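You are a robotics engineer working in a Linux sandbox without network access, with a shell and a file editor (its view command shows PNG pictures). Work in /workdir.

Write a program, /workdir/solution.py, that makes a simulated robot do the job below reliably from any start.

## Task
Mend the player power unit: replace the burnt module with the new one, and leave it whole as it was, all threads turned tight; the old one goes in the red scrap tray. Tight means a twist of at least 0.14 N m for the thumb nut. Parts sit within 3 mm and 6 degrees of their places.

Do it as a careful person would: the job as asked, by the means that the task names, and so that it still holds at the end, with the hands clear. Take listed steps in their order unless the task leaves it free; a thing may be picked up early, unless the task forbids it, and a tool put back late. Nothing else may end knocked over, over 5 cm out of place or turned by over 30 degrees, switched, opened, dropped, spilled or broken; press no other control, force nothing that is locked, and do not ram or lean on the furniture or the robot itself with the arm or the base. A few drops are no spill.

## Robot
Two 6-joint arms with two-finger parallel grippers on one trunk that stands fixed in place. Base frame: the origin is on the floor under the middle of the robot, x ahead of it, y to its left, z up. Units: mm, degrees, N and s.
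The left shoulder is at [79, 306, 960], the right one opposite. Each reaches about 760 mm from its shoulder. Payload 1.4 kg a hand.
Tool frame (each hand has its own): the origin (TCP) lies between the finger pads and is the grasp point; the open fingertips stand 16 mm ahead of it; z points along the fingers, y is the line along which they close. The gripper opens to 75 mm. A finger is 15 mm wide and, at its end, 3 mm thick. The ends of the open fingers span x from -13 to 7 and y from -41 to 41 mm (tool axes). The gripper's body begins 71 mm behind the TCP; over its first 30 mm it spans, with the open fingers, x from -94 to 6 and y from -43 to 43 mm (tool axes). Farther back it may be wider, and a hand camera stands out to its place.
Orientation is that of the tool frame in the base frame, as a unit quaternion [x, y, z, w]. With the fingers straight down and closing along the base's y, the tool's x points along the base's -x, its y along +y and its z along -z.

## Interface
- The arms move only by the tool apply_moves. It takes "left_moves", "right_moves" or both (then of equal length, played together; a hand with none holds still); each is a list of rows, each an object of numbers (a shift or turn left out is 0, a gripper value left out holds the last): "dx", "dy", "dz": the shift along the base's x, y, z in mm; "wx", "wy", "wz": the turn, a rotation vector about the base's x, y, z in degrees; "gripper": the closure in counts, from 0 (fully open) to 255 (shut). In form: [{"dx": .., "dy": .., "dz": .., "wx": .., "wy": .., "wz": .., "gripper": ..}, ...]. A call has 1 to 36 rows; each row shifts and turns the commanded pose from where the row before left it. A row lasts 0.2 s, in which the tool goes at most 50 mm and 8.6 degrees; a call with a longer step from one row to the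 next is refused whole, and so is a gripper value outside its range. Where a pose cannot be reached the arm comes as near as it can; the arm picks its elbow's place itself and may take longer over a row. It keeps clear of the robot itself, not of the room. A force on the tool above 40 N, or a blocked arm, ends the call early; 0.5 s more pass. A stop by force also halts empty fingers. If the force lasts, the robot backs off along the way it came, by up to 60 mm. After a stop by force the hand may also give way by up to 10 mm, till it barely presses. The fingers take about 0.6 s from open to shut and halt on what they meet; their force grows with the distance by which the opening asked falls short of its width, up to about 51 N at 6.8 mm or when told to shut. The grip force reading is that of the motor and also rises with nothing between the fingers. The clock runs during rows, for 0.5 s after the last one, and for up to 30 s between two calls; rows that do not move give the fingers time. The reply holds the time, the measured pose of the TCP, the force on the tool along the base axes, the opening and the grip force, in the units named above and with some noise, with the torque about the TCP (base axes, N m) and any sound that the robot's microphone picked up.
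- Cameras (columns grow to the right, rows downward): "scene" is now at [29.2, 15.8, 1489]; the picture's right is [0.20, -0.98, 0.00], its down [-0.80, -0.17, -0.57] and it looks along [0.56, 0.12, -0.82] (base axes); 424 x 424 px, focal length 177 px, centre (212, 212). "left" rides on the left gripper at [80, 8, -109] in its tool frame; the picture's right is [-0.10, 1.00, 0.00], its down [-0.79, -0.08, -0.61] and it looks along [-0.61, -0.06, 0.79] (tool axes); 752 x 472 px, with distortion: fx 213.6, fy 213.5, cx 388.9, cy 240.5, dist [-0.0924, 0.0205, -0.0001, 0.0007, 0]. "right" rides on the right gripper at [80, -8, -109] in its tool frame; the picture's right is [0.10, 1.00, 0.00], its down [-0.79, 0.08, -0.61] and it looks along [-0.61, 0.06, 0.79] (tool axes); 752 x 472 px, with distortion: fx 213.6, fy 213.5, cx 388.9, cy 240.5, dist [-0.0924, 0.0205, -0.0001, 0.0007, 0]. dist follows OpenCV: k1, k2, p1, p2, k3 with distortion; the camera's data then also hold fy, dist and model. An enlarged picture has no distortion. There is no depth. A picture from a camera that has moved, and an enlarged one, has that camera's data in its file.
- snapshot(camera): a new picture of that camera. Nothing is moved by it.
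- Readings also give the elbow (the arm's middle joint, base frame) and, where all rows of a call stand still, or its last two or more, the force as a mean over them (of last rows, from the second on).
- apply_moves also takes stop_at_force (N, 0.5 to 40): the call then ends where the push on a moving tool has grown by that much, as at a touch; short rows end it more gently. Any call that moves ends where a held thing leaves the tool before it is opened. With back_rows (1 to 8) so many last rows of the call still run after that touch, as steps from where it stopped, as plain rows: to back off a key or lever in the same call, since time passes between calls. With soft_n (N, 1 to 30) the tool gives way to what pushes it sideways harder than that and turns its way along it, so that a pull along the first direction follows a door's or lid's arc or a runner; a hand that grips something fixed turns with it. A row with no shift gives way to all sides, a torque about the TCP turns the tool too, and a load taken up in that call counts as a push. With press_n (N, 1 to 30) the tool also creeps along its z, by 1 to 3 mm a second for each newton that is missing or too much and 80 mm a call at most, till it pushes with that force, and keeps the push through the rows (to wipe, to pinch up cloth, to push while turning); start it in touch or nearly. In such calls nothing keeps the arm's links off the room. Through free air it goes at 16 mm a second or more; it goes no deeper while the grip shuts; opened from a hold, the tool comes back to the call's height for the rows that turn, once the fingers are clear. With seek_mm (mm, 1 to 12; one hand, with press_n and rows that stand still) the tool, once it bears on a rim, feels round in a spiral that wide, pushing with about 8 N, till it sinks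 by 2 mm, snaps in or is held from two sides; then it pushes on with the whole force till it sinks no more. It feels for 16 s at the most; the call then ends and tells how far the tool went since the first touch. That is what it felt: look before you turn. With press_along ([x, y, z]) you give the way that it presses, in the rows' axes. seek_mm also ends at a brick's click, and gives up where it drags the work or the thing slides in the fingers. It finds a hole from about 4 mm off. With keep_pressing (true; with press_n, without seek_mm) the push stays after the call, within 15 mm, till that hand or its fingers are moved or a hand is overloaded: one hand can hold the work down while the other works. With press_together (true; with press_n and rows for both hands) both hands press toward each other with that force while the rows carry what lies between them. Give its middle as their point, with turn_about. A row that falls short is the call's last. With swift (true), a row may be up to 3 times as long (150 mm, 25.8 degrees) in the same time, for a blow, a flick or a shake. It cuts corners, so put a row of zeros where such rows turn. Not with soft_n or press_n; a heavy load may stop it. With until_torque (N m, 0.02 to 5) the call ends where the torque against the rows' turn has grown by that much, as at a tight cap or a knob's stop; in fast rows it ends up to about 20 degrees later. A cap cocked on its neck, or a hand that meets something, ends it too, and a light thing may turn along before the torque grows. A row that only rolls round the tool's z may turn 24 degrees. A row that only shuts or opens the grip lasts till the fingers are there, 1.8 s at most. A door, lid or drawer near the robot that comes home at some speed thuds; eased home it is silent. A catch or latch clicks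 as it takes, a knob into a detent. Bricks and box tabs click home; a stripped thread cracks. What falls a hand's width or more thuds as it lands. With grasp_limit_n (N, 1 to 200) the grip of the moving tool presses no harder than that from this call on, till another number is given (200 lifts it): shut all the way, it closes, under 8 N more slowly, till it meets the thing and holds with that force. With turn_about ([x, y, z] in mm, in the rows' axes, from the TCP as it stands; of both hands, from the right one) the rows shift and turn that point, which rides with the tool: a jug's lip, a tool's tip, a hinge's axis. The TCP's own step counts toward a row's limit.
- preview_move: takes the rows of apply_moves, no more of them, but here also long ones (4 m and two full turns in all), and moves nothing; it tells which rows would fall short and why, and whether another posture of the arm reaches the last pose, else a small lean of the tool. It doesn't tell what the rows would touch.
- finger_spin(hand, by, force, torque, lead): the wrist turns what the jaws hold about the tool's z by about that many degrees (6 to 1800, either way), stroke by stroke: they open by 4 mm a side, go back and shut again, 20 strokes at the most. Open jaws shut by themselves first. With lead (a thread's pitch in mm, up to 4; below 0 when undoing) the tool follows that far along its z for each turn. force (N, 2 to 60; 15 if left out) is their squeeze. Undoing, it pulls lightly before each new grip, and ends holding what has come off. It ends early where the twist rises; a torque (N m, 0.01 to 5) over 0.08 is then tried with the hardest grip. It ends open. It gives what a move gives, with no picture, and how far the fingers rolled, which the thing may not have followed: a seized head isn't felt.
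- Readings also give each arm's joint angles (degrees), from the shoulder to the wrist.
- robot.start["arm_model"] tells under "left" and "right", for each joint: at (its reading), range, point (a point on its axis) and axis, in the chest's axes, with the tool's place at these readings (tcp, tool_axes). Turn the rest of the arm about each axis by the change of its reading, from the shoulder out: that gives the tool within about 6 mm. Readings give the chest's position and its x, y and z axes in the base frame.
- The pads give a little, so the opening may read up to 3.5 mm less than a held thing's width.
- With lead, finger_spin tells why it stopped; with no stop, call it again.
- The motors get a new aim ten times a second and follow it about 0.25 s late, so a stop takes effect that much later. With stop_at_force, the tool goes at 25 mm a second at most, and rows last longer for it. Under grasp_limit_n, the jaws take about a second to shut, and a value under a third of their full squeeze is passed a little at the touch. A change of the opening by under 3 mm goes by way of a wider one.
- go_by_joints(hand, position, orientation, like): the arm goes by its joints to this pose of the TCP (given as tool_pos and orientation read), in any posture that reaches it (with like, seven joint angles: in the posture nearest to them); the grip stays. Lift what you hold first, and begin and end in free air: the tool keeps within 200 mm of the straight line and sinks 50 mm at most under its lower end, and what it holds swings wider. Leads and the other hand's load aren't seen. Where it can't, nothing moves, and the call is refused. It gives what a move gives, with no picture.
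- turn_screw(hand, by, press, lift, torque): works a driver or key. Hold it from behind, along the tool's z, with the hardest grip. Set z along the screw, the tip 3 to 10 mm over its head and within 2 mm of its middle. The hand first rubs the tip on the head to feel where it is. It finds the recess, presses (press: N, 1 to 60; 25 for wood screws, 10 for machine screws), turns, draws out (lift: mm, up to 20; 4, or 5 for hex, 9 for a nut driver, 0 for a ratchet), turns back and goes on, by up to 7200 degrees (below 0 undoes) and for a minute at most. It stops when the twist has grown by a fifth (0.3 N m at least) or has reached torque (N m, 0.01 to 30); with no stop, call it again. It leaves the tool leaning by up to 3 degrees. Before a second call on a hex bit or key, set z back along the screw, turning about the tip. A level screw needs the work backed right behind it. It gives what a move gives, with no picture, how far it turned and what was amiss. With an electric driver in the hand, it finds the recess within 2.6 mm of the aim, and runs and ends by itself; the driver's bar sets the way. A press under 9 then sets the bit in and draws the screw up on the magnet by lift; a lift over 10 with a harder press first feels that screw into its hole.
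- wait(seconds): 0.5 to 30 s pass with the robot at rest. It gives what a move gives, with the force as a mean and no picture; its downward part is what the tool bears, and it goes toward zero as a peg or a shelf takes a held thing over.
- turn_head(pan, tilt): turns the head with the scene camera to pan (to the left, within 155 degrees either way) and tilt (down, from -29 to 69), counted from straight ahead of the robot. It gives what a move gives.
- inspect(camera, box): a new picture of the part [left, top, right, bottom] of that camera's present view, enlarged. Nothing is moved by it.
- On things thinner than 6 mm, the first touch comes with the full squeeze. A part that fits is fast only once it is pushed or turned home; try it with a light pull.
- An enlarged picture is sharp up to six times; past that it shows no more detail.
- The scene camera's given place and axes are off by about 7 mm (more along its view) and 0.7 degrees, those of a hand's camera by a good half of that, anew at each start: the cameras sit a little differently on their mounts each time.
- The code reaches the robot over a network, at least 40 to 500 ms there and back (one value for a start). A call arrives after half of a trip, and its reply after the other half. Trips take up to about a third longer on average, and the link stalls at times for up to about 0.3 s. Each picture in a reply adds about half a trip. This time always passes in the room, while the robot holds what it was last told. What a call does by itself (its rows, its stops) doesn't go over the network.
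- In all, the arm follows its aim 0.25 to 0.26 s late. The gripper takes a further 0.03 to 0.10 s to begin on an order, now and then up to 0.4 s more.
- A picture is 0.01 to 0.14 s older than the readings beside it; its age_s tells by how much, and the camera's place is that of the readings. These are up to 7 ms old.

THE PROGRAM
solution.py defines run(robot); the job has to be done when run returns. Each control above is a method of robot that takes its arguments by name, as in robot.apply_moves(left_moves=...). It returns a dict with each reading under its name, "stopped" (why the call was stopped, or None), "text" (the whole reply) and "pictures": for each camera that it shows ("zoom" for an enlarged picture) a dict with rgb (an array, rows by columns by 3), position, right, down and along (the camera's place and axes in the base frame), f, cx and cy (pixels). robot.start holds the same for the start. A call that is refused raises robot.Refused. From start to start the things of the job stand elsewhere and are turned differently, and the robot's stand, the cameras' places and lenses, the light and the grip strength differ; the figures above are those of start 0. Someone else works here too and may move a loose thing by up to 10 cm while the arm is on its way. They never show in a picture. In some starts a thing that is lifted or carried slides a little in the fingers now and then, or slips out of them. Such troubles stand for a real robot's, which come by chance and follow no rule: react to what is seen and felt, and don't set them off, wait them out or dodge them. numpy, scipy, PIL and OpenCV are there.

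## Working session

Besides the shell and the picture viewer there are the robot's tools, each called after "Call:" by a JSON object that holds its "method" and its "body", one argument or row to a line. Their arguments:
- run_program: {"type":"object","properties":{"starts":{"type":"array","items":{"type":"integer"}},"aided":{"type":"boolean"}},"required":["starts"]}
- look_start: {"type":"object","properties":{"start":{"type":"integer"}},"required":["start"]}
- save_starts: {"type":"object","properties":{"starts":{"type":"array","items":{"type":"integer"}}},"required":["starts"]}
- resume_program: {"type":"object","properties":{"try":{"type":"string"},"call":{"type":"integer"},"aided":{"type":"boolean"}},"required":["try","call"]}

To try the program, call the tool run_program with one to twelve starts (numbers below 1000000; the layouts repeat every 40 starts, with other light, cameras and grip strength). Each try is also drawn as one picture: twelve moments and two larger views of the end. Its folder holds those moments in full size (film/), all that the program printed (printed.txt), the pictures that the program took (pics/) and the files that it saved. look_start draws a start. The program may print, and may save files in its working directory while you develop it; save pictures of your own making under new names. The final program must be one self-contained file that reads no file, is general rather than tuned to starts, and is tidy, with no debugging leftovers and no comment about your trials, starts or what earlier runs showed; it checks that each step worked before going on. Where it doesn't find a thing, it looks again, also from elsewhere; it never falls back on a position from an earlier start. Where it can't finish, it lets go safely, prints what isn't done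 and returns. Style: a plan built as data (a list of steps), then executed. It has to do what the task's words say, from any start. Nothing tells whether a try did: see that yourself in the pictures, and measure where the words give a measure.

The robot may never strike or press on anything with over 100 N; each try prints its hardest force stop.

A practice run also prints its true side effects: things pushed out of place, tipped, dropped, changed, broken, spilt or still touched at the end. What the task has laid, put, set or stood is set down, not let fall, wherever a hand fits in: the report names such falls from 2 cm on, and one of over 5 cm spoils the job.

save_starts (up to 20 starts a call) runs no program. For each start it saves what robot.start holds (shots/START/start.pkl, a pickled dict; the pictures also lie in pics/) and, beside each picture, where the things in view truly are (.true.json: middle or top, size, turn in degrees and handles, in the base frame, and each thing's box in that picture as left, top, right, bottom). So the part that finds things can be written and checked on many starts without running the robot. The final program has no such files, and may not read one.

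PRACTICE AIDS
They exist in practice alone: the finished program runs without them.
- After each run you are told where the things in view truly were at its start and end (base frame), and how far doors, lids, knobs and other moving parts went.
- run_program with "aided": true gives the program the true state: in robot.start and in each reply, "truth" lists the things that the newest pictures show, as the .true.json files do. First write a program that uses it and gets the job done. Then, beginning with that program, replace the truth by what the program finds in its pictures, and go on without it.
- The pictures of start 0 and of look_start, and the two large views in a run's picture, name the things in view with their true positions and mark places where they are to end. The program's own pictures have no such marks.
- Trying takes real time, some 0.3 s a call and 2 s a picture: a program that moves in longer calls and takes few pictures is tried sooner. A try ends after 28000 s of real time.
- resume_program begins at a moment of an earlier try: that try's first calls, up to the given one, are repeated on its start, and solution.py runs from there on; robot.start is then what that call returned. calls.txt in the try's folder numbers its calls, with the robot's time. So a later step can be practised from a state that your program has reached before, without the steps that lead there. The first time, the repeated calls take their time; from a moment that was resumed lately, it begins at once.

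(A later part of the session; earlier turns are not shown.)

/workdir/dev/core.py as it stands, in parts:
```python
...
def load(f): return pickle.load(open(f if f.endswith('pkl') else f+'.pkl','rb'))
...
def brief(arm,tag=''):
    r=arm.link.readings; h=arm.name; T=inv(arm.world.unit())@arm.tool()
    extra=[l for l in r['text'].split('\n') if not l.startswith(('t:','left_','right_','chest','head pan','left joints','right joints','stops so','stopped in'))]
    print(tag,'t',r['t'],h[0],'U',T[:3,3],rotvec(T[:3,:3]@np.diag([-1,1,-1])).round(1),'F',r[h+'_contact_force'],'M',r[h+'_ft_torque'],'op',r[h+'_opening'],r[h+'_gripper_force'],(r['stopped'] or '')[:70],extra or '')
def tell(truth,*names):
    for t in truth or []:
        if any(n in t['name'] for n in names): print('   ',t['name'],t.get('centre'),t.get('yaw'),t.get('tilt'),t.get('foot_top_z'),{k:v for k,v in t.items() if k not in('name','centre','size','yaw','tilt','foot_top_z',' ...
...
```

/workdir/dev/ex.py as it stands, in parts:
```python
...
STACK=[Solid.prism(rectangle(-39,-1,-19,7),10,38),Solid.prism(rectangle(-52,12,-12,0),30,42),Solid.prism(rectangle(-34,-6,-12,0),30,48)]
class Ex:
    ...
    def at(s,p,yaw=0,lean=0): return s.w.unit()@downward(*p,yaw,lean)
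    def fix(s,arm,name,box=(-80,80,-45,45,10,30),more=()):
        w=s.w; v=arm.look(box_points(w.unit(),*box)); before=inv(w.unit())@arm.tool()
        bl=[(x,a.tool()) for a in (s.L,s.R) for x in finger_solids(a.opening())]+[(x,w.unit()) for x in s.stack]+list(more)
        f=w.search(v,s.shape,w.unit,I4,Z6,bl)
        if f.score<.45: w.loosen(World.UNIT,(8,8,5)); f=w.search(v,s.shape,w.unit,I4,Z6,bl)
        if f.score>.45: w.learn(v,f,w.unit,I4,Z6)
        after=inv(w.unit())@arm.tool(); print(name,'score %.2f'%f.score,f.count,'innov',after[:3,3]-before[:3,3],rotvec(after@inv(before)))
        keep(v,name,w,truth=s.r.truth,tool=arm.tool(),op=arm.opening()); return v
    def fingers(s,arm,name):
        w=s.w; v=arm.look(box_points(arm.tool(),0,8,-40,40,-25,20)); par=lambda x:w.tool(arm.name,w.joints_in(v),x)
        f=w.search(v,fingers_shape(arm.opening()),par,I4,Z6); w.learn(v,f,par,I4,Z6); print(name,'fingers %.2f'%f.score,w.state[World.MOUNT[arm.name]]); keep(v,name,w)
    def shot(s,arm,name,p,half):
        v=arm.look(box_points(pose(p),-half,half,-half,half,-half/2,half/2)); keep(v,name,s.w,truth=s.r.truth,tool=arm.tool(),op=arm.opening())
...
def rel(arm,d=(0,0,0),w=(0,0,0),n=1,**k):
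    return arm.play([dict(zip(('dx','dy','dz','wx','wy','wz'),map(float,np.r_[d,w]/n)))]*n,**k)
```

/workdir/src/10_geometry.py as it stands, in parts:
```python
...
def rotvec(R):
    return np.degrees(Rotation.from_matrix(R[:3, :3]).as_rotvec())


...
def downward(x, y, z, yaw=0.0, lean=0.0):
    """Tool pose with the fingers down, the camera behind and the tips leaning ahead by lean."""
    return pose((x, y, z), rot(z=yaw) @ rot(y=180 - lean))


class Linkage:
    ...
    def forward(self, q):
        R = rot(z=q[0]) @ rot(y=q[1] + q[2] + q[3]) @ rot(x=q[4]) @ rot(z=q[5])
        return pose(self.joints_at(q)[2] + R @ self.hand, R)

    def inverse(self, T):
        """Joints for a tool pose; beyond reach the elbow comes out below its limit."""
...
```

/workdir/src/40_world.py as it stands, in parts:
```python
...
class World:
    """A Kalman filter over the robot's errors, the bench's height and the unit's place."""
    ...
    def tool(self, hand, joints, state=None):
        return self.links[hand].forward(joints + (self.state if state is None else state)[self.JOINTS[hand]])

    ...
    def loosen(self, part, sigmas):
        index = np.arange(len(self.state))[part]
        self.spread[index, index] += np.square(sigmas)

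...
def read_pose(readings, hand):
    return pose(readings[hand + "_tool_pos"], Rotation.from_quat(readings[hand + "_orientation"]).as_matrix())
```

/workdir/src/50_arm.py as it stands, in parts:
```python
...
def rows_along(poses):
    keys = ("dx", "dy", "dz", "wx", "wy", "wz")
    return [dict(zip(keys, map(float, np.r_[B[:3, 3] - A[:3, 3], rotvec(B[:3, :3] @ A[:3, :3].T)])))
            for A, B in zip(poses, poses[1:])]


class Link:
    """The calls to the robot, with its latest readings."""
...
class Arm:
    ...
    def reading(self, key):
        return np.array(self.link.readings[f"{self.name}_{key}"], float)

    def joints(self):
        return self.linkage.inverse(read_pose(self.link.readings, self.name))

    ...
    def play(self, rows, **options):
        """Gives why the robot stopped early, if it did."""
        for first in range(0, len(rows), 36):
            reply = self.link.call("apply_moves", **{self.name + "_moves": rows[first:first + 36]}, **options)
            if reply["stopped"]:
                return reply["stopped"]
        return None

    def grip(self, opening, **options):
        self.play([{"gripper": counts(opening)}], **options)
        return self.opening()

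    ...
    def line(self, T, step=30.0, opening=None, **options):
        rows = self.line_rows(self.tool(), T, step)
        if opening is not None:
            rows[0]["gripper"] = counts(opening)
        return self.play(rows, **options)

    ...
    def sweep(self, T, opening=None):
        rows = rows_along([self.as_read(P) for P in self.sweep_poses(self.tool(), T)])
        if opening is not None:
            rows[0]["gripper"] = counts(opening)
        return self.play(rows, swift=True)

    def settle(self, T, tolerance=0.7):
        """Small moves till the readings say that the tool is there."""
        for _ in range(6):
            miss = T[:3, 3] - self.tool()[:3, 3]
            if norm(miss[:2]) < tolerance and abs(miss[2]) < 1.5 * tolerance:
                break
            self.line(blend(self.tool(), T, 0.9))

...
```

View /workdir/v.png

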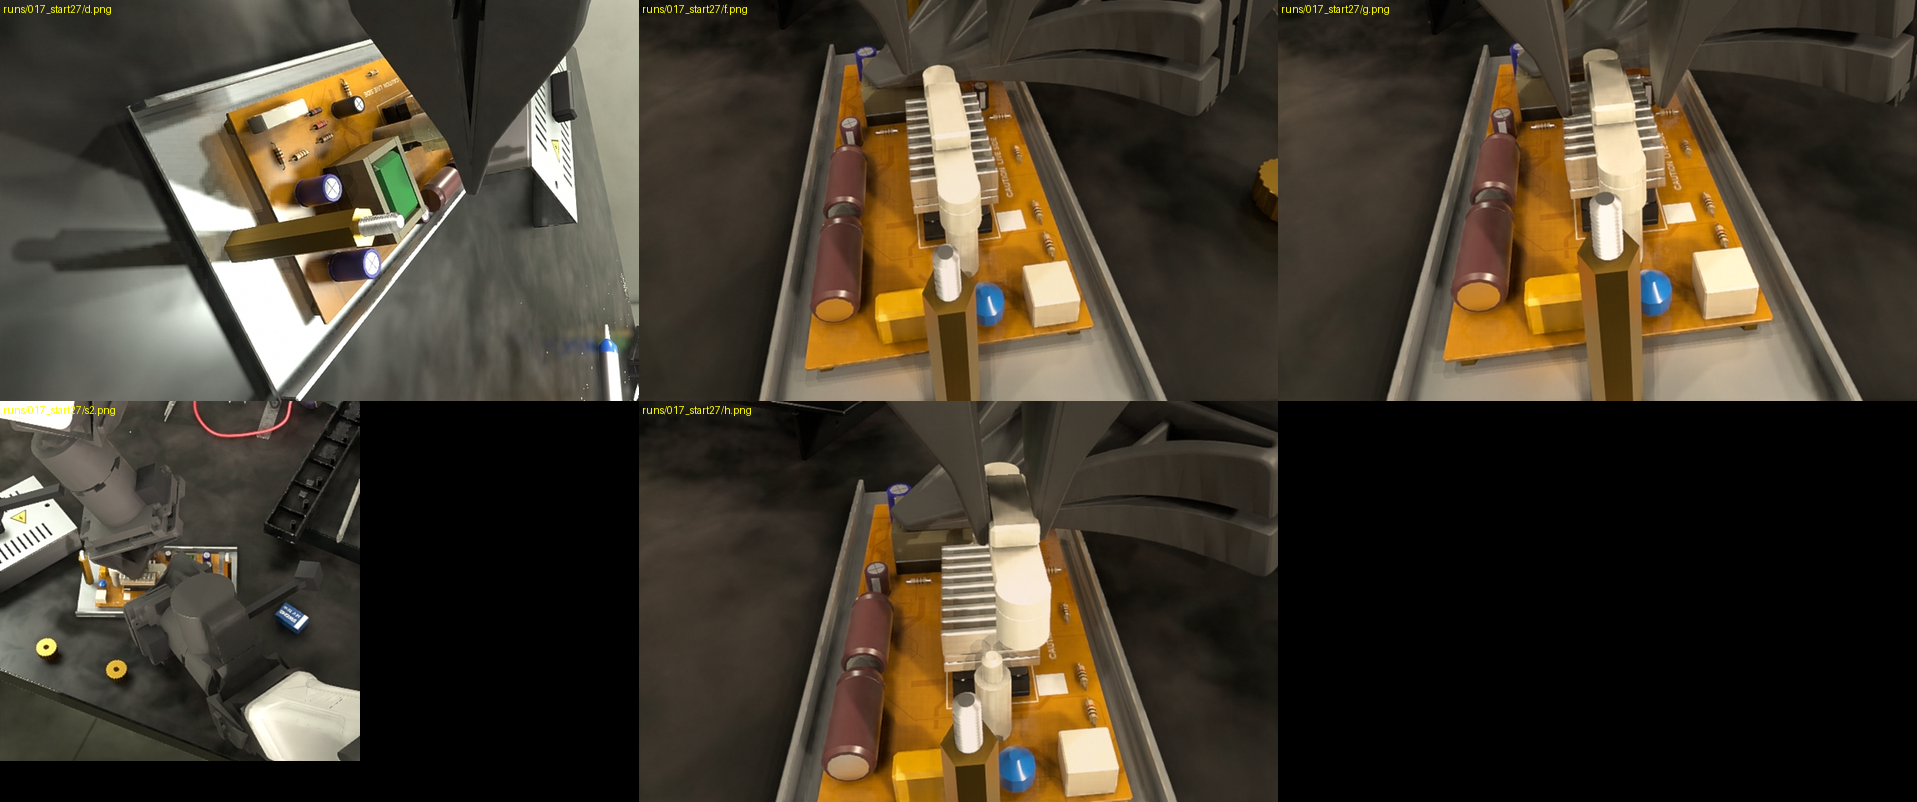

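```bash
cd /workdir; cat > solution.py <<'EOF'
import sys; sys.path.insert(0,'/workdir/dev')
from ex import *
def run(robot):
    e=Ex(robot,27); w,L,R=e.w,e.L,e.R
    w.state[World.UNIT]=450.8,294.3,-69.3; w.spread[30:34,30:34]=np.diag([2,2,1,1])**2
    x,P=load('/workdir/dev/s013.pkl'); w.state[:6]=x[:6]*[-1,1,1,1,-1,-1]; w.state[12:15]=(3.1,.2,3.9)
    L.sweep(e.at((0,-5,105),90),opening=40); e.fingers(L,'fl'); e.fix(L,'a'); 
    G=lambda dz: e.at((-20,-6,58+dz))
    L.sweep(G(50),opening=24); L.line(G(20)); e.fix(L,'f')
    L.line(G(0),10); L.settle(G(0)); e.fix(L,'g'); L.settle(G(0)); brief(L)
    L.grip(5); brief(L)
    for k,rows in enumerate(([12,8],[22],[35])):
        L.play([{'dz':d} for d in rows]+[{'dx':0}]*2); brief(L,'tug%s'%rows); e.shot(L,'t%d'%k,L.tool()[:3,3]-(0,0,20),40); tell(e.r.truth,'case','sink')
        if L.reading('contact_force')[2]>-2.5:
            w.loosen(World.UNIT,(2,2,1)); e.stack=STACK[:1]; e.fix(L,'u%d'%k,more=[(s,L.tool()@inv(downward(-20,-6,58))) for s in STACK[1:]]); L.line(G(12)); L.settle(G(12)); 
        brief(L)
        for i in range(8):
            rel(L,(0,0,-3),n=1); brief(L)
            if L.reading('contact_force')[2]>7: break
        e.shot(L,'p%d'%k,L.tool()[:3,3]-(0,0,20),40); tell(e.r.truth,'case','clamp')
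        while L.reading('contact_force')[2]>1.5: rel(L,(0,0,3))
        brief(L)
EOF
```

```text
(no output)
```

Call:
{"method": "resume_program", "body": {
  "try": "runs/013_start27",
  "call": 170,
  "aided": true
}}

```text
start 27: the program ran to its end; ended at 293 s after 44 calls; force stops 0; side effects: pu clamp is still touched; picture: runs/018_start27/film.png
truly, at the start (base frame, mm): power unit case middle [451.0, 294.0, 780.0], turned -70.0 degrees; vented cover middle [451.0, 294.0, 793.0], turned -70.0 degrees; new module middle [464.0, 141.0, 757.0], turned 73.0 degrees; thumb nut middle [424.0, 367.0, 809.0], turned -70.0 degrees; thumb nut middle [477.0, 221.0, 809.0], turned -70.0 degrees; red scrap tray top [397.0, -35.0, 754.0], turned 7.0 degrees; scrap tray middle [397.0, -35.0, 760.0], turned 7.0 degrees; parts pad middle [515.0, -55.0, 754.0], turned -90.0 degrees; power unit leaflet middle [420.0, -326.0, 883.0], turned -92.0 degrees
truly, at the end (base frame, mm): power unit case middle [442.0, 293.0, 782.0], turned -69.0 degrees; heat sink middle [430.0, 309.0, 783.0], turned -69.0 degrees; vented cover middle [417.0, 490.0, 777.0], turned -30.0 degrees; new module middle [464.0, 141.0, 757.0], turned 73.0 degrees; heat sink clamp middle [430.0, 310.0, 791.0], turned -69.0 degrees; thumb nut middle [328.0, 370.0, 757.0], turned -8.0 degrees; thumb nut middle [333.0, 289.0, 757.0], turned 11.0 degrees; burnt module middle [429.0, 309.0, 772.0], turned -69.0 degrees; red scrap tray top [397.0, -35.0, 754.0], turned 7.0 degrees; scrap tray middle [397.0, -35.0, 760.0], turned 7.0 degrees; player front panel middle [722.0, 172.0, 789.0], turned -5.0 degrees; parts pad middle [515.0, -55.0, 754.0], turned -90.0 degrees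; large cross screwdriver middle [674.0, 126.0, 795.0], turned -178.0 degrees; red test probe middle [796.0, 354.0, 755.0], turned -155.0 degrees; player top cover middle [737.0, 80.0, 765.0], turned -95.0 degrees; black test probe middle [802.0, 335.0, 755.0], turned -155.0 degrees
-0.5] F [-0.3, -0.7, -4.2] M [0.05, 0.07, 0.06] op 10.0 44.9  
 t 281.0 l U [-21.54 -12.29  59.42] [-1.5  0.8 -0.3] F [-1.6, 0.2, -3.9] M [0.07, 0.06, -0.01] op 10.0 44.7  
 t 281.7 l U [-22.97 -11.53  56.95] [-1.5  0.8 -0.3] F [-1.4, 0.6, -2.3] M [0.01, -0.01, 0.01] op 10.0 44.5  
 t 282.5 l U [-22.06 -11.98  56.76] [-1.4  0.9 -0.4] F [0.2, -0.1, 0.0] M [-0.08, -0.15, 0.02] op 10.0 44.3  
 t 283.2 l U [-21.87 -12.05  56.56] [-1.4  0.9 -0.4] F [-1.1, -0.7, 0.8] M [-0.05, -0.17, -0.03] op 10.0 44.6  
 t 284.0 l U [-21.78 -12.09  56.26] [-1.4  0.9 -0.3] F [-0.4, -0.5, 3.2] M [-0.03, -0.28, -0.06] op 10.0 44.7  
 t 284.7 l U [-22.06 -11.98  56.26] [-1.4  0.9 -0.3] F [-1.5, 0.6, 2.4] M [-0.03, -0.2, -0.03] op 10.0 44.6  
    power unit case [443.0, 293.0, 781.0] -69.0 1 [750.0, 812.0] 
    heat sink clamp [430.0, 310.0, 790.0] -69.0 1 [780.0, 799.0] 
 t 285.6 l U [-22.44 -11.84  56.56] [-1.4  0.9 -0.3] F [-2.4, -0.3, 1.4] M [-0.01, -0.2, -0.04] op 10.0 43.9  
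tug[35] t 286.7 l U [-24.   -16.59  73.58] [-2.6  1.3 -0.4] F [-0.3, 0.7, -4.0] M [0.07, 0.09, 0.02] op 10.0 43.8  
    power unit case [438.0, 293.0, 797.0] -69.0 2 [764.0, 830.0] 
    heat sink [425.0, 310.0, 798.0] -69.0 2 [791.0, 805.0] 
    heat sink clamp [425.0, 310.0, 806.0] -69.0 2 [797.0, 816.0] 
 t 286.7 l U [-24.   -16.59  73.58] [-2.6  1.3 -0.4] F [-0.3, 0.7, -4.0] M [0.07, 0.09, 0.02] op 10.0 43.8  
 t 287.6 l U [-23.61 -15.88  73.4 ] [-2.4  1.2 -0.4] F [0.8, 0.0, -5.0] M [0.13, 0.07, -0.01] op 10.0 44.6  
 t 288.3 l U [-22.83 -13.62  72.96] [-1.9  0.9 -0.4] F [-0.6, -0.6, -4.1] M [0.05, 0.07, 0.0] op 10.0 44.5  
 t 289.1 l U [-21.88 -12.06  72.42] [-1.5  0.8 -0.3] F [0.2, 0.5, -4.0] M [0.08, 0.04, -0.01] op 10.0 44.1  
 t 289.8 l U [-21.71 -11.91  69.84] [-1.5  0.8 -0.3] F [0.3, -0.8, -2.9] M [0.07, 0.08, 0.04] op 10.0 44.3  
 t 290.6 l U [-23.23 -12.19  66.96] [-1.6  0.9 -0.2] F [0.3, -0.1, -4.4] M [0.1, 0.04, 0.01] op 10.0 44.3  
 t 291.3 l U [-22.3  -12.01  64.68] [-1.5  0.7 -0.3] F [0.8, 0.2, -4.2] M [0.07, 0.07, 0.03] op 10.0 44.1  
 t 292.1 l U [-22.48 -12.47  61.5 ] [-1.5  0.8 -0.3] F [-0.2, 0.4, -4.4] M [0.07, 0.04, 0.02] op 10.0 44.4  
 t 292.8 l U [-21.69 -12.66  57.63] [-1.5  0.8 -0.5] F [-1.1, -0.2, -4.2] M [0.1, 0.04, -0.03] op 10.0 44.8  
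    power unit case [442.0, 293.0, 782.0] -69.0 1 [750.0, 814.0] 
    heat sink clamp [430.0, 310.0, 791.0] -69.0 1 [782.0, 800.0] 
 t 292.8 l U [-21.69 -12.66  57.63] [-1.5  0.8 -0.5] F [-1.1, -0.2, -4.2] M [0.1, 0.04, -0.03] op 10.0 44.8
```

```bash
cd /workdir; head -32 runs/018_start27/printed.txt | cut -c1-170
```

```text
fl fingers 0.95 [ 2.88 -1.13  5.74  0.03  0.03  0.14]
a score 0.83 640 innov [-3.92 -2.06  1.34] [-0.19  0.    0.28]
f score 0.76 448 innov [ 1.25 -0.89  1.12] [ 0.03 -0.05  0.07]
g score 0.73 388 innov [ 0.06 -0.02 -0.51] [-0.08  0.02 -0.02]
 t 268.0 l U [-19.84  -6.64  57.33] [-0.1  0.4 -0.4] F [-0.7, 0.1, 0.6] M [-0.01, -0.01, 0.02] op 23.9 0.1  
 t 269.1 l U [-20.64  -5.39  55.68] [ 0.2  0.2 -0.3] F [0.1, 1.2, 0.5] M [-0.01, -0.02, 0.03] op 10.1 44.9  
tug[12, 8] t 270.5 l U [-23.76 -13.79  59.57] [-2.   1.  -0.4] F [-0.2, 0.5, -4.7] M [0.06, 0.04, 0.03] op 10.1 44.7  
    power unit case [441.0, 293.0, 783.0] -69.0 2 [750.0, 816.0] 
    heat sink [428.0, 310.0, 784.0] -69.0 2 [777.0, 791.0] 
    heat sink clamp [429.0, 310.0, 792.0] -69.0 2 [782.0, 802.0] 
 t 270.5 l U [-23.76 -13.79  59.57] [-2.   1.  -0.4] F [-0.2, 0.5, -4.7] M [0.06, 0.04, 0.03] op 10.1 44.7  
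 t 271.3 l U [-23.51 -13.45  59.38] [-2.   1.  -0.4] F [-0.6, 0.0, -3.7] M [0.05, 0.08, -0.02] op 10.0 44.4  
 t 272.1 l U [-22.62 -12.84  58.92] [-1.6  0.9 -0.5] F [-0.3, 0.9, -4.5] M [0.07, 0.04, 0.01] op 10.0 44.5  
 t 272.8 l U [-21.55 -12.07  58.65] [-1.4  0.9 -0.5] F [-2.4, 0.2, -2.7] M [0.02, 0.03, -0.01] op 10.0 44.7  
 t 273.6 l U [-22.27 -11.69  58.15] [-1.4  0.9 -0.4] F [-0.1, 1.9, -1.5] M [-0.04, -0.1, 0.03] op 10.0 44.1  
 t 274.3 l U [-22.74 -11.51  57.66] [-1.4  0.9 -0.3] F [-1.1, 1.5, -0.3] M [-0.15, -0.08, 0.0] op 10.0 44.3  
 t 275.1 l U [-22.23 -11.59  57.56] [-1.4  0.9 -0.4] F [-1.4, 0.6, -0.6] M [-0.16, -0.2, 0.0] op 10.0 44.6  
 t 275.9 l U [-21.99 -12.34  56.37] [-1.3  0.8 -0.3] F [-1.9, -0.3, 2.4] M [-0.1, -0.23, -0.04] op 10.0 44.2  
 t 276.6 l U [-22.03 -12.43  56.27] [-1.3  0.8 -0.3] F [-2.2, 0.1, 3.0] M [-0.09, -0.25, -0.01] op 10.0 44.2  
    power unit case [442.0, 293.0, 781.0] -69.0 1 [750.0, 812.0] 
    heat sink clamp [430.0, 310.0, 790.0] -69.0 1 [780.0, 799.0] 
 t 277.4 l U [-22.4  -12.29  56.57] [-1.3  0.8 -0.3] F [-2.0, 0.2, 1.5] M [-0.05, -0.18, -0.03] op 10.0 44.2  
tug[22] t 278.6 l U [-24.16 -16.73  59.49] [-2.6  1.3 -0.4] F [0.6, -0.8, -5.6] M [0.04, 0.09, 0.02] op 10.0 44.6  
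    power unit case [438.0, 294.0, 783.0] -69.0 2 [750.0, 816.0] 
    heat sink [425.0, 310.0, 784.0] -69.0 2 [777.0, 791.0] 
    heat sink clamp [425.0, 310.0, 792.0] -69.0 2 [782.0, 802.0] 
 t 278.6 l U [-24.16 -16.73  59.49] [-2.6  1.3 -0.4] F [0.6, -0.8, -5.6] M [0.04, 0.09, 0.02] op 10.0 44.6  
 t 279.4 l U [-23.94 -14.8   60.93] [-2.1  1.1 -0.4] F [0.3, 0.2, -3.7] M [0.05, 0.08, 0.02] op 10.0 44.6  
 t 280.2 l U [-22.86 -13.18  60.39] [-1.8  0.9 -0.5] F [-0.3, -0.7, -4.2] M [0.05, 0.07, 0.06] op 10.0 44.9  
 t 281.0 l U [-21.54 -12.29  59.42] [-1.5  0.8 -0.3] F [-1.6, 0.2, -3.9] M [0.07, 0.06, -0.01] op 10.0 44.7  
 t 281.7 l U [-22.97 -11.53  56.95] [-1.5  0.8 -0.3] F [-1.4, 0.6, -2.3] M [0.01, -0.01, 0.01] op 10.0 44.5  
 t 282.5 l U [-22.06 -11.98  56.76] [-1.4  0.9 -0.4] F [0.2, -0.1, 0.0] M [-0.08, -0.15, 0.02] op 10.0 44.3  
```

```bash
cd /workdir; cat > solution.py <<'EOF'
import sys; sys.path.insert(0,'/workdir/dev')
from ex import *
def run(robot):
    link=Link(robot); w=World(robot.start); L,R=Arm(link,w,'left'),Arm(link,w,'right'); log=[]
    cmd={a.name:read_pose(link.readings,a.name) for a in (L,R)}
    def go(a,q,tag,n=1,**k):
        q0=a.linkage.inverse(cmd[a.name]); P=[a.linkage.forward(q0+(q-q0)*i/n) for i in range(n+1)]
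        a.play(rows_along(P),**k); cmd[a.name]=P[-1]
        log.append(dict(h=a.name,tag=tag,cmd=q.copy(),q=a.joints(),ja=a.reading('joint angles'),F=a.reading('contact_force'),M=a.reading('ft_torque'),t=link.readings['t'],stop=link.readings['stopped']))
    qR=R.linkage.inverse(downward(300,-150,960,30,10)); go(R,qR,'far',8,swift=True)
    q=L.linkage.inverse(downward(470,400,830,10)); go(L,q,'far',12,swift=True); L.grip(1)
    for a,q0 in ((L,q),(R,qR)):
        for d in (2,-2,-1.7,-1.4,-1.1,-.8,-.5,-.2,.1,.4,.7,1,.5,0,-.5,-1,2,1,0):
            go(a,q0+d*np.array([1,1,-1,1.5,1.5,1.5]),'free')
    for z in range(800,715,-8): go(L,L.linkage.inverse(downward(470,400,z,10)),'press')
    for d in ((10,0),(20,0),(0,0),(-15,0),(0,0),(0,12),(0,24),(0,0),(0,-20),(0,0)): go(L,L.linkage.inverse(downward(470+d[0],400+d[1],720,10)),'side')
    for z in range(728,810,12): go(L,L.linkage.inverse(downward(470,400,z,10)),'up')
    pickle.dump(log,open('log.pkl','wb'))
EOF
```

```text
(no output)
```

Call:
{"method": "run_program", "body": {
  "starts": [1,2,11,31],
  "aided": true
}}

```text
start 1: the program crashed; ended at 7 s after 5 calls; force stops 0; side effects: none; picture: runs/019_start1/film.png
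truly, at the start (base frame, mm): power unit case middle [401.0, 130.0, 780.0], turned -71.0 degrees; heat sink middle [389.0, 147.0, 781.0], turned -71.0 degrees; vented cover middle [401.0, 130.0, 793.0], turned -71.0 degrees; new module middle [479.0, -115.0, 757.0], turned -117.0 degrees; thumb nut middle [376.0, 204.0, 809.0], turned -71.0 degrees; thumb nut middle [426.0, 56.0, 809.0], turned -71.0 degrees; red scrap tray top [369.0, -72.0, 754.0], turned -71.0 degrees; scrap tray middle [369.0, -72.0, 760.0], turned -71.0 degrees; parts pad middle [465.0, -55.0, 754.0], turned -90.0 degrees; power unit leaflet middle [373.0, -362.0, 883.0], turned -92.0 degrees; soldering iron middle [618.0, -155.0, 789.0], turned 0.0 degrees; player front panel middle [672.0, 172.0, 789.0], turned -5.0 degrees; solder reel middle [586.0, -228.0, 761.0], turned 0.0 degrees; large cross screwdriver middle [624.0, 126.0, 795.0], turned -178.0 degrees; iron stand middle [629.0, -155.0, 779.0], turned -90.0 degrees
truly, at the end (base frame, mm): power unit case middle [401.0, 130.0, 780.0], turned -71.0 degrees; vented cover middle [401.0, 130.0, 793.0], turned -71.0 degrees; new module middle [479.0, -115.0, 757.0], turned -117.0 degrees; thumb nut middle [376.0, 204.0, 809.0], turned -71.0 degrees; thumb nut middle [426.0, 56.0, 809.0], turned -71.0 degrees; red scrap tray top [369.0, -72.0, 754.0], turned -71.0 degrees; scrap tray middle [369.0, -72.0, 760.0], turned -71.0 degrees; power unit leaflet middle [373.0, -362.0, 883.0], turned -92.0 degrees; desoldering pump middle [670.0, 578.0, 759.0], turned -34.0 degrees; parts pad middle [465.0, -55.0, 754.0], turned -90.0 degrees; steel rule middle [711.0, 278.0, 751.0], turned -172.0 degrees; red test probe middle [746.0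, 354.0, 755.0], turned -155.0 degrees; black test probe middle [752.0, 335.0, 755.0], turned -155.0 degrees; red test lead middle [766.0, 345.0, 763.0]; player front panel middle [672.0, 172.0, 789.0], turned -5.0 degrees; soldering iron middle [618.0, -155.0, 789.0], turned 0.0 degrees
Traceback (most recent call last):
  File "solution.py", line 14, in run
    go(a,q0+d*np.array([1,1,-1,1.5,1.5,1.5]),'free')
    ~~^^^^^^^^^^^^^^^^^^^^^^^^^^^^^^^^^^^^^^^^^^^^^^
  File "solution.py", line 8, in go
    a.play(rows_along(P),**k); cmd[a.name]=P[-1]
    ~~~~~~^^^^^^^^^^^^^^^^^^^
  File "/workdir/src/50_arm.py", line 67, in play
    reply = self.link.call("apply_moves", **{self.name + "_moves": rows[first:first + 36]}, **options)
  File "/workdir/src/50_arm.py", line 22, in call
    reply = getattr(self.robot, name)(**arguments)
Refused: row 1 steps farther than a row can; nothing moved

start 2: the program crashed; ended at 8 s after 5 calls; force stops 0; side effects: none; picture: runs/019_start2/film.png
truly, at the start (base frame, mm): power unit case middle [440.0, -10.0, 780.0], turned -77.0 degrees; vented cover middle [440.0, -9.0, 793.0], turned -77.0 degrees; new module middle [483.0, -153.0, 757.0], turned -136.0 degrees; thumb nut middle [422.0, 66.0, 809.0], turned -77.0 degrees; thumb nut middle [458.0, -85.0, 809.0], turned -77.0 degrees; red scrap tray top [390.0, -225.0, 754.0], turned -90.0 degrees; scrap tray middle [390.0, -225.0, 760.0], turned -90.0 degrees; parts pad middle [515.0, -205.0, 754.0], turned -90.0 degrees; power unit leaflet middle [406.0, -509.0, 883.0], turned -90.0 degrees
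truly, at the end (base frame, mm): power unit case middle [440.0, -10.0, 780.0], turned -77.0 degrees; vented cover middle [440.0, -9.0, 793.0], turned -77.0 degrees; new module middle [483.0, -153.0, 757.0], turned -136.0 degrees; thumb nut middle [422.0, 66.0, 809.0], turned -77.0 degrees; thumb nut middle [458.0, -85.0, 809.0], turned -77.0 degrees; red scrap tray top [390.0, -225.0, 754.0], turned -90.0 degrees; scrap tray middle [390.0, -225.0, 760.0], turned -90.0 degrees; desoldering pump middle [720.0, 428.0, 759.0], turned -34.0 degrees; parts pad middle [515.0, -205.0, 754.0], turned -90.0 degrees; blue thread tape middle [805.0, 479.0, 756.0], turned -90.0 degrees; narrow ribbon cable middle [796.0, 557.0, 756.0], turned to 2.0 degrees (shut -12.0, open 80.0); power unit leaflet middle [406.0, -509.0, 883.0], turned -90.0 degrees; main circuit board middle [758.0, 646.0, 786.0], turned -92.0 degrees; power supply board middle [840.0, 310.0, 761.0], turned -14.0 degrees; wide ribbon cable middle [840.0, 534.0, 764.0], turned to -0.0 degrees (shut -12.0, open 80.0); soldering iron middle [667.0, -305.0, 789.0], turned 0.0 degrees
truly, parts that move: narrow ribbon cable turns from -12 (shut) to 80 (open) degrees: 2 at the start, 2 to 2 on the way, 2 at the end; wide ribbon cable turns from -12 (shut) to 80 (open) degrees: -0 at the start, -0 to -0 on the way, -0 at the end
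Traceback (most recent call last):
  File "solution.py", line 14, in run
    go(a,q0+d*np.array([1,1,-1,1.5,1.5,1.5]),'free')
    ~~^^^^^^^^^^^^^^^^^^^^^^^^^^^^^^^^^^^^^^^^^^^^^^
  File "solution.py", line 8, in go
    a.play(rows_along(P),**k); cmd[a.name]=P[-1]
    ~~~~~~^^^^^^^^^^^^^^^^^^^
  File "/workdir/src/50_arm.py", line 67, in play
    reply = self.link.call("apply_moves", **{self.name + "_moves": rows[first:first + 36]}, **options)
  File "/workdir/src/50_arm.py", line 22, in call
    reply = getattr(self.robot, name)(**arguments)
Refused: row 1 steps farther than a row can; nothing moved

start 11: the program crashed; ended at 9 s after 5 calls; force stops 0; side effects: none; picture: runs/019_start11/film.png
truly, at the start (base frame, mm): power unit case middle [454.0, -6.0, 780.0], turned -88.0 degrees; heat sink middle [447.0, 14.0, 781.0], turned -88.0 degrees; vented cover middle [454.0, -6.0, 793.0], turned -88.0 degrees; new module middle [464.0, -190.0, 757.0], turned -71.0 degrees; thumb nut middle [450.0, 72.0, 809.0], turned -88.0 degrees; thumb nut middle [457.0, -84.0, 809.0], turned -88.0 degrees; red scrap tray top [390.0, -175.0, 754.0], turned -90.0 degrees; scrap tray middle [390.0, -175.0, 760.0], turned -90.0 degrees; parts pad middle [515.0, -155.0, 754.0], turned -90.0 degrees; power unit leaflet middle [432.0, -463.0, 883.0], turned -87.0 degrees; soldering iron middle [667.0, -255.0, 789.0], turned 0.0 degrees; solder reel middle [636.0, -328.0, 761.0], turned 0.0 degrees
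truly, at the end (base frame, mm): power unit case middle [454.0, -6.0, 780.0], turned -88.0 degrees; heat sink middle [447.0, 14.0, 781.0], turned -88.0 degrees; vented cover middle [454.0, -6.0, 793.0], turned -88.0 degrees; new module middle [464.0, -190.0, 757.0], turned -71.0 degrees; thumb nut middle [450.0, 72.0, 809.0], turned -88.0 degrees; thumb nut middle [457.0, -84.0, 809.0], turned -88.0 degrees; red scrap tray top [390.0, -175.0, 754.0], turned -90.0 degrees; scrap tray middle [390.0, -175.0, 760.0], turned -90.0 degrees; desoldering pump middle [720.0, 478.0, 759.0], turned -34.0 degrees; parts pad middle [515.0, -155.0, 754.0], turned -90.0 degrees; power unit leaflet middle [432.0, -463.0, 883.0], turned -87.0 degrees; blue thread tape middle [805.0, 529.0, 756.0], turned -90.0 degrees; steel rule middle [761.0, 178.0, 751.0], turned -172.0 degrees; power supply board middle [840.0, 360.0, 761.0], turned -14.0 degrees; red test lead middle [816.0, 245.0, 763.0]; soldering iron middle [667.0, -255.0, 789.0], turned 0.0 degrees
truly, parts that move: tweezers leg turns from 0 (shut) to 4 (open) degrees: -0 at the start, -0 to -0 on the way, -0 at the end
Traceback (most recent call last):
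  File "solution.py", line 14, in run
    go(a,q0+d*np.array([1,1,-1,1.5,1.5,1.5]),'free')
    ~~^^^^^^^^^^^^^^^^^^^^^^^^^^^^^^^^^^^^^^^^^^^^^^
  File "solution.py", line 8, in go
    a.play(rows_along(P),**k); cmd[a.name]=P[-1]
    ~~~~~~^^^^^^^^^^^^^^^^^^^
  File "/workdir/src/50_arm.py", line 67, in play
    reply = self.link.call("apply_moves", **{self.name + "_moves": rows[first:first + 36]}, **options)
  File "/workdir/src/50_arm.py", line 22, in call
    reply = getattr(self.robot, name)(**arguments)
Refused: row 1 steps farther than a row can; nothing moved

start 31: the program crashed; ended at 8 s after 5 calls; force stops 0; side effects: none; picture: runs/019_start31/film.png
truly, at the start (base frame, mm): power unit case middle [372.0, 48.0, 780.0], turned -61.0 degrees; heat sink middle [357.0, 63.0, 781.0], turned -61.0 degrees; vented cover middle [372.0, 48.0, 793.0], turned -61.0 degrees; new module middle [479.0, -88.0, 757.0], turned -95.0 degrees; thumb nut middle [334.0, 117.0, 809.0], turned -61.0 degrees; thumb nut middle [410.0, -20.0, 809.0], turned -61.0 degrees; red scrap tray top [340.0, -175.0, 754.0], turned -90.0 degrees; scrap tray middle [340.0, -175.0, 760.0], turned -90.0 degrees; parts pad middle [465.0, -155.0, 754.0], turned -90.0 degrees; power unit leaflet middle [360.0, -460.0, 883.0], turned -88.0 degrees; soldering iron middle [617.0, -255.0, 789.0], turned 0.0 degrees; solder reel middle [586.0, -328.0, 761.0], turned 0.0 degrees; iron stand middle [629.0, -255.0, 779.0], turned -90.0 degrees; player front panel middle [672.0, 72.0, 789.0], turned -5.0 degrees; large cross screwdriver middle [624.0, 26.0, 795.0], turned -178.0 degrees
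truly, at the end (base frame, mm): power unit case middle [372.0, 48.0, 780.0], turned -61.0 degrees; heat sink middle [357.0, 63.0, 781.0], turned -61.0 degrees; vented cover middle [372.0, 48.0, 793.0], turned -61.0 degrees; new module middle [479.0, -88.0, 757.0], turned -95.0 degrees; thumb nut middle [334.0, 117.0, 809.0], turned -61.0 degrees; thumb nut middle [410.0, -20.0, 809.0], turned -61.0 degrees; red scrap tray top [340.0, -175.0, 754.0], turned -90.0 degrees; scrap tray middle [340.0, -175.0, 760.0], turned -90.0 degrees; desoldering pump middle [670.0, 478.0, 759.0], turned -34.0 degrees; parts pad middle [465.0, -155.0, 754.0], turned -90.0 degrees; blue thread tape middle [755.0, 529.0, 756.0], turned -90.0 degrees; red test probe middle [746.0, 254.0, 755.0], turned -155.0 degrees; power unit leaflet middle [360.0, -460.0, 883.0], turned -88.0 degrees; power supply board middle [790.0, 360.0, 761.0], turned -14.0 degrees; steel rule middle [711.0, 178.0, 751.0], turned -172.0 degrees; red test lead middle [766.0, 245.0, 763.0]
truly, parts that move: tweezers leg turns from 0 (shut) to 4 (open) degrees: -0 at the start, -0 to -0 on the way, -0 at the end
Traceback (most recent call last):
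  File "solution.py", line 14, in run
    go(a,q0+d*np.array([1,1,-1,1.5,1.5,1.5]),'free')
    ~~^^^^^^^^^^^^^^^^^^^^^^^^^^^^^^^^^^^^^^^^^^^^^^
  File "solution.py", line 8, in go
    a.play(rows_along(P),**k); cmd[a.name]=P[-1]
    ~~~~~~^^^^^^^^^^^^^^^^^^^
  File "/workdir/src/50_arm.py", line 67, in play
    reply = self.link.call("apply_moves", **{self.name + "_moves": rows[first:first + 36]}, **options)
  File "/workdir/src/50_arm.py", line 22, in call
    reply = getattr(self.robot, name)(**arguments)
Refused: row 1 steps farther than a row can; nothing moved
```

```bash
cd /workdir; cat > dev/t16.py <<'EOF'
from core import *
import sys
s=int(sys.argv[1]); w=World(load(f'/workdir/shots/{s}/start.pkl')); log=load(f'/workdir/runs/019_start{s}/log.pkl')
def jac(L,q):
    T=L.forward(q); return np.stack([np.r_[(L.forward(q+e*.01)[:3,3]-T[:3,3])/1000,np.radians(rotvec(L.forward(q+e*.01)@inv(T)))]/np.radians(.01) for e in np.eye(6)],1)
for r in log:
    if r['h']=='left' or len(sys.argv)>2:
        tau=jac(w.links[r['h']],r['q']).T@np.r_[r['F'],r['M']]
        print(r['tag'],'%.1f'%r['cmd'][1],'lag',r['cmd']-r['q'],'tau',-tau,'F',r['F'])
EOF
cd dev; python3 t16.py 1
```

```text
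Traceback (most recent call last):
  File "/workdir/dev/t16.py", line 3, in <module>
    s=int(sys.argv[1]); w=World(load(f'/workdir/shots/{s}/start.pkl')); log=load(f'/workdir/runs/019_start{s}/log.pkl')
                                                                            ~~~~^^^^^^^^^^^^^^^^^^^^^^^^^^^^^^^^^^^^^^^
  File "/workdir/dev/core.py", line 5, in load
    def load(f): return pickle.load(open(f if f.endswith('pkl') else f+'.pkl','rb'))
                                    ~~~~^^^^^^^^^^^^^^^^^^^^^^^^^^^^^^^^^^^^^^^^^^^
FileNotFoundError: [Errno 2] No such file or directory: '/workdir/runs/019_start1/log.pkl'
```

```bash
cd /workdir; ls; ls src dev runs; wc -l src/*; cat solution.py
```

```text
dev
mont.py
pics
runs
shots
solution.py
src
start0
tab.py
v.png
dev:
__pycache__
bundle.py
case.pkl
core.py
dl.py
dl2.py
ef.py
ex.py
k27.pkl
kin.py
lay.py
ms.py
s009.pkl
s012.pkl
s013.pkl
s016.pkl
s017.pkl
state.pkl
t1.py
t10.py
t11.py
t12.py
t13.py
t14.py
t15.py
t16.py
t2.py
t3.py
t4.py
t5.py
t6.py
t7.py
t8.py
t9.py

runs:
002_start1
004_start0
005_start0
006_start27
007_start27
008_start27
009_start27
010_start27
011_start27
012_start27
013_start27
014_start27
015_start15
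015_start16
015_start25
015_start3
015_start33
015_start34
015_start36
015_start9
016_start27
017_start27
018_start27
019_start1
019_start11
019_start2
019_start31

src:
10_geometry.py
20_vision.py
30_things.py
40_world.py
50_arm.py
  137 src/10_geometry.py
  196 src/20_vision.py
   57 src/30_things.py
   90 src/40_world.py
  127 src/50_arm.py
  607 total
import sys; sys.path.insert(0,'/workdir/dev')
from ex import *
def run(robot):
    link=Link(robot); w=World(robot.start); L,R=Arm(link,w,'left'),Arm(link,w,'right'); log=[]
    cmd={a.name:read_pose(link.readings,a.name) for a in (L,R)}
    def go(a,q,tag,n=1,**k):
        q0=a.linkage.inverse(cmd[a.name]); P=[a.linkage.forward(q0+(q-q0)*i/n) for i in range(n+1)]
        a.play(rows_along(P),**k); cmd[a.name]=P[-1]
        log.append(dict(h=a.name,tag=tag,cmd=q.copy(),q=a.joints(),ja=a.reading('joint angles'),F=a.reading('contact_force'),M=a.reading('ft_torque'),t=link.readings['t'],stop=link.readings['stopped']))
    qR=R.linkage.inverse(downward(300,-150,960,30,10)); go(R,qR,'far',8,swift=True)
    q=L.linkage.inverse(downward(470,400,830,10)); go(L,q,'far',12,swift=True); L.grip(1)
    for a,q0 in ((L,q),(R,qR)):
        for d in (2,-2,-1.7,-1.4,-1.1,-.8,-.5,-.2,.1,.4,.7,1,.5,0,-.5,-1,2,1,0):
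            go(a,q0+d*np.array([1,1,-1,1.5,1.5,1.5]),'free')
    for z in range(800,715,-8): go(L,L.linkage.inverse(downward(470,400,z,10)),'press')
    for d in ((10,0),(20,0),(0,0),(-15,0),(0,0),(0,12),(0,24),(0,0),(0,-20),(0,0)): go(L,L.linkage.inverse(downward(470+d[0],400+d[1],720,10)),'side')
    for z in range(728,810,12): go(L,L.linkage.inverse(downward(470,400,z,10)),'up')
    pickle.dump(log,open('log.pkl','wb'))
```

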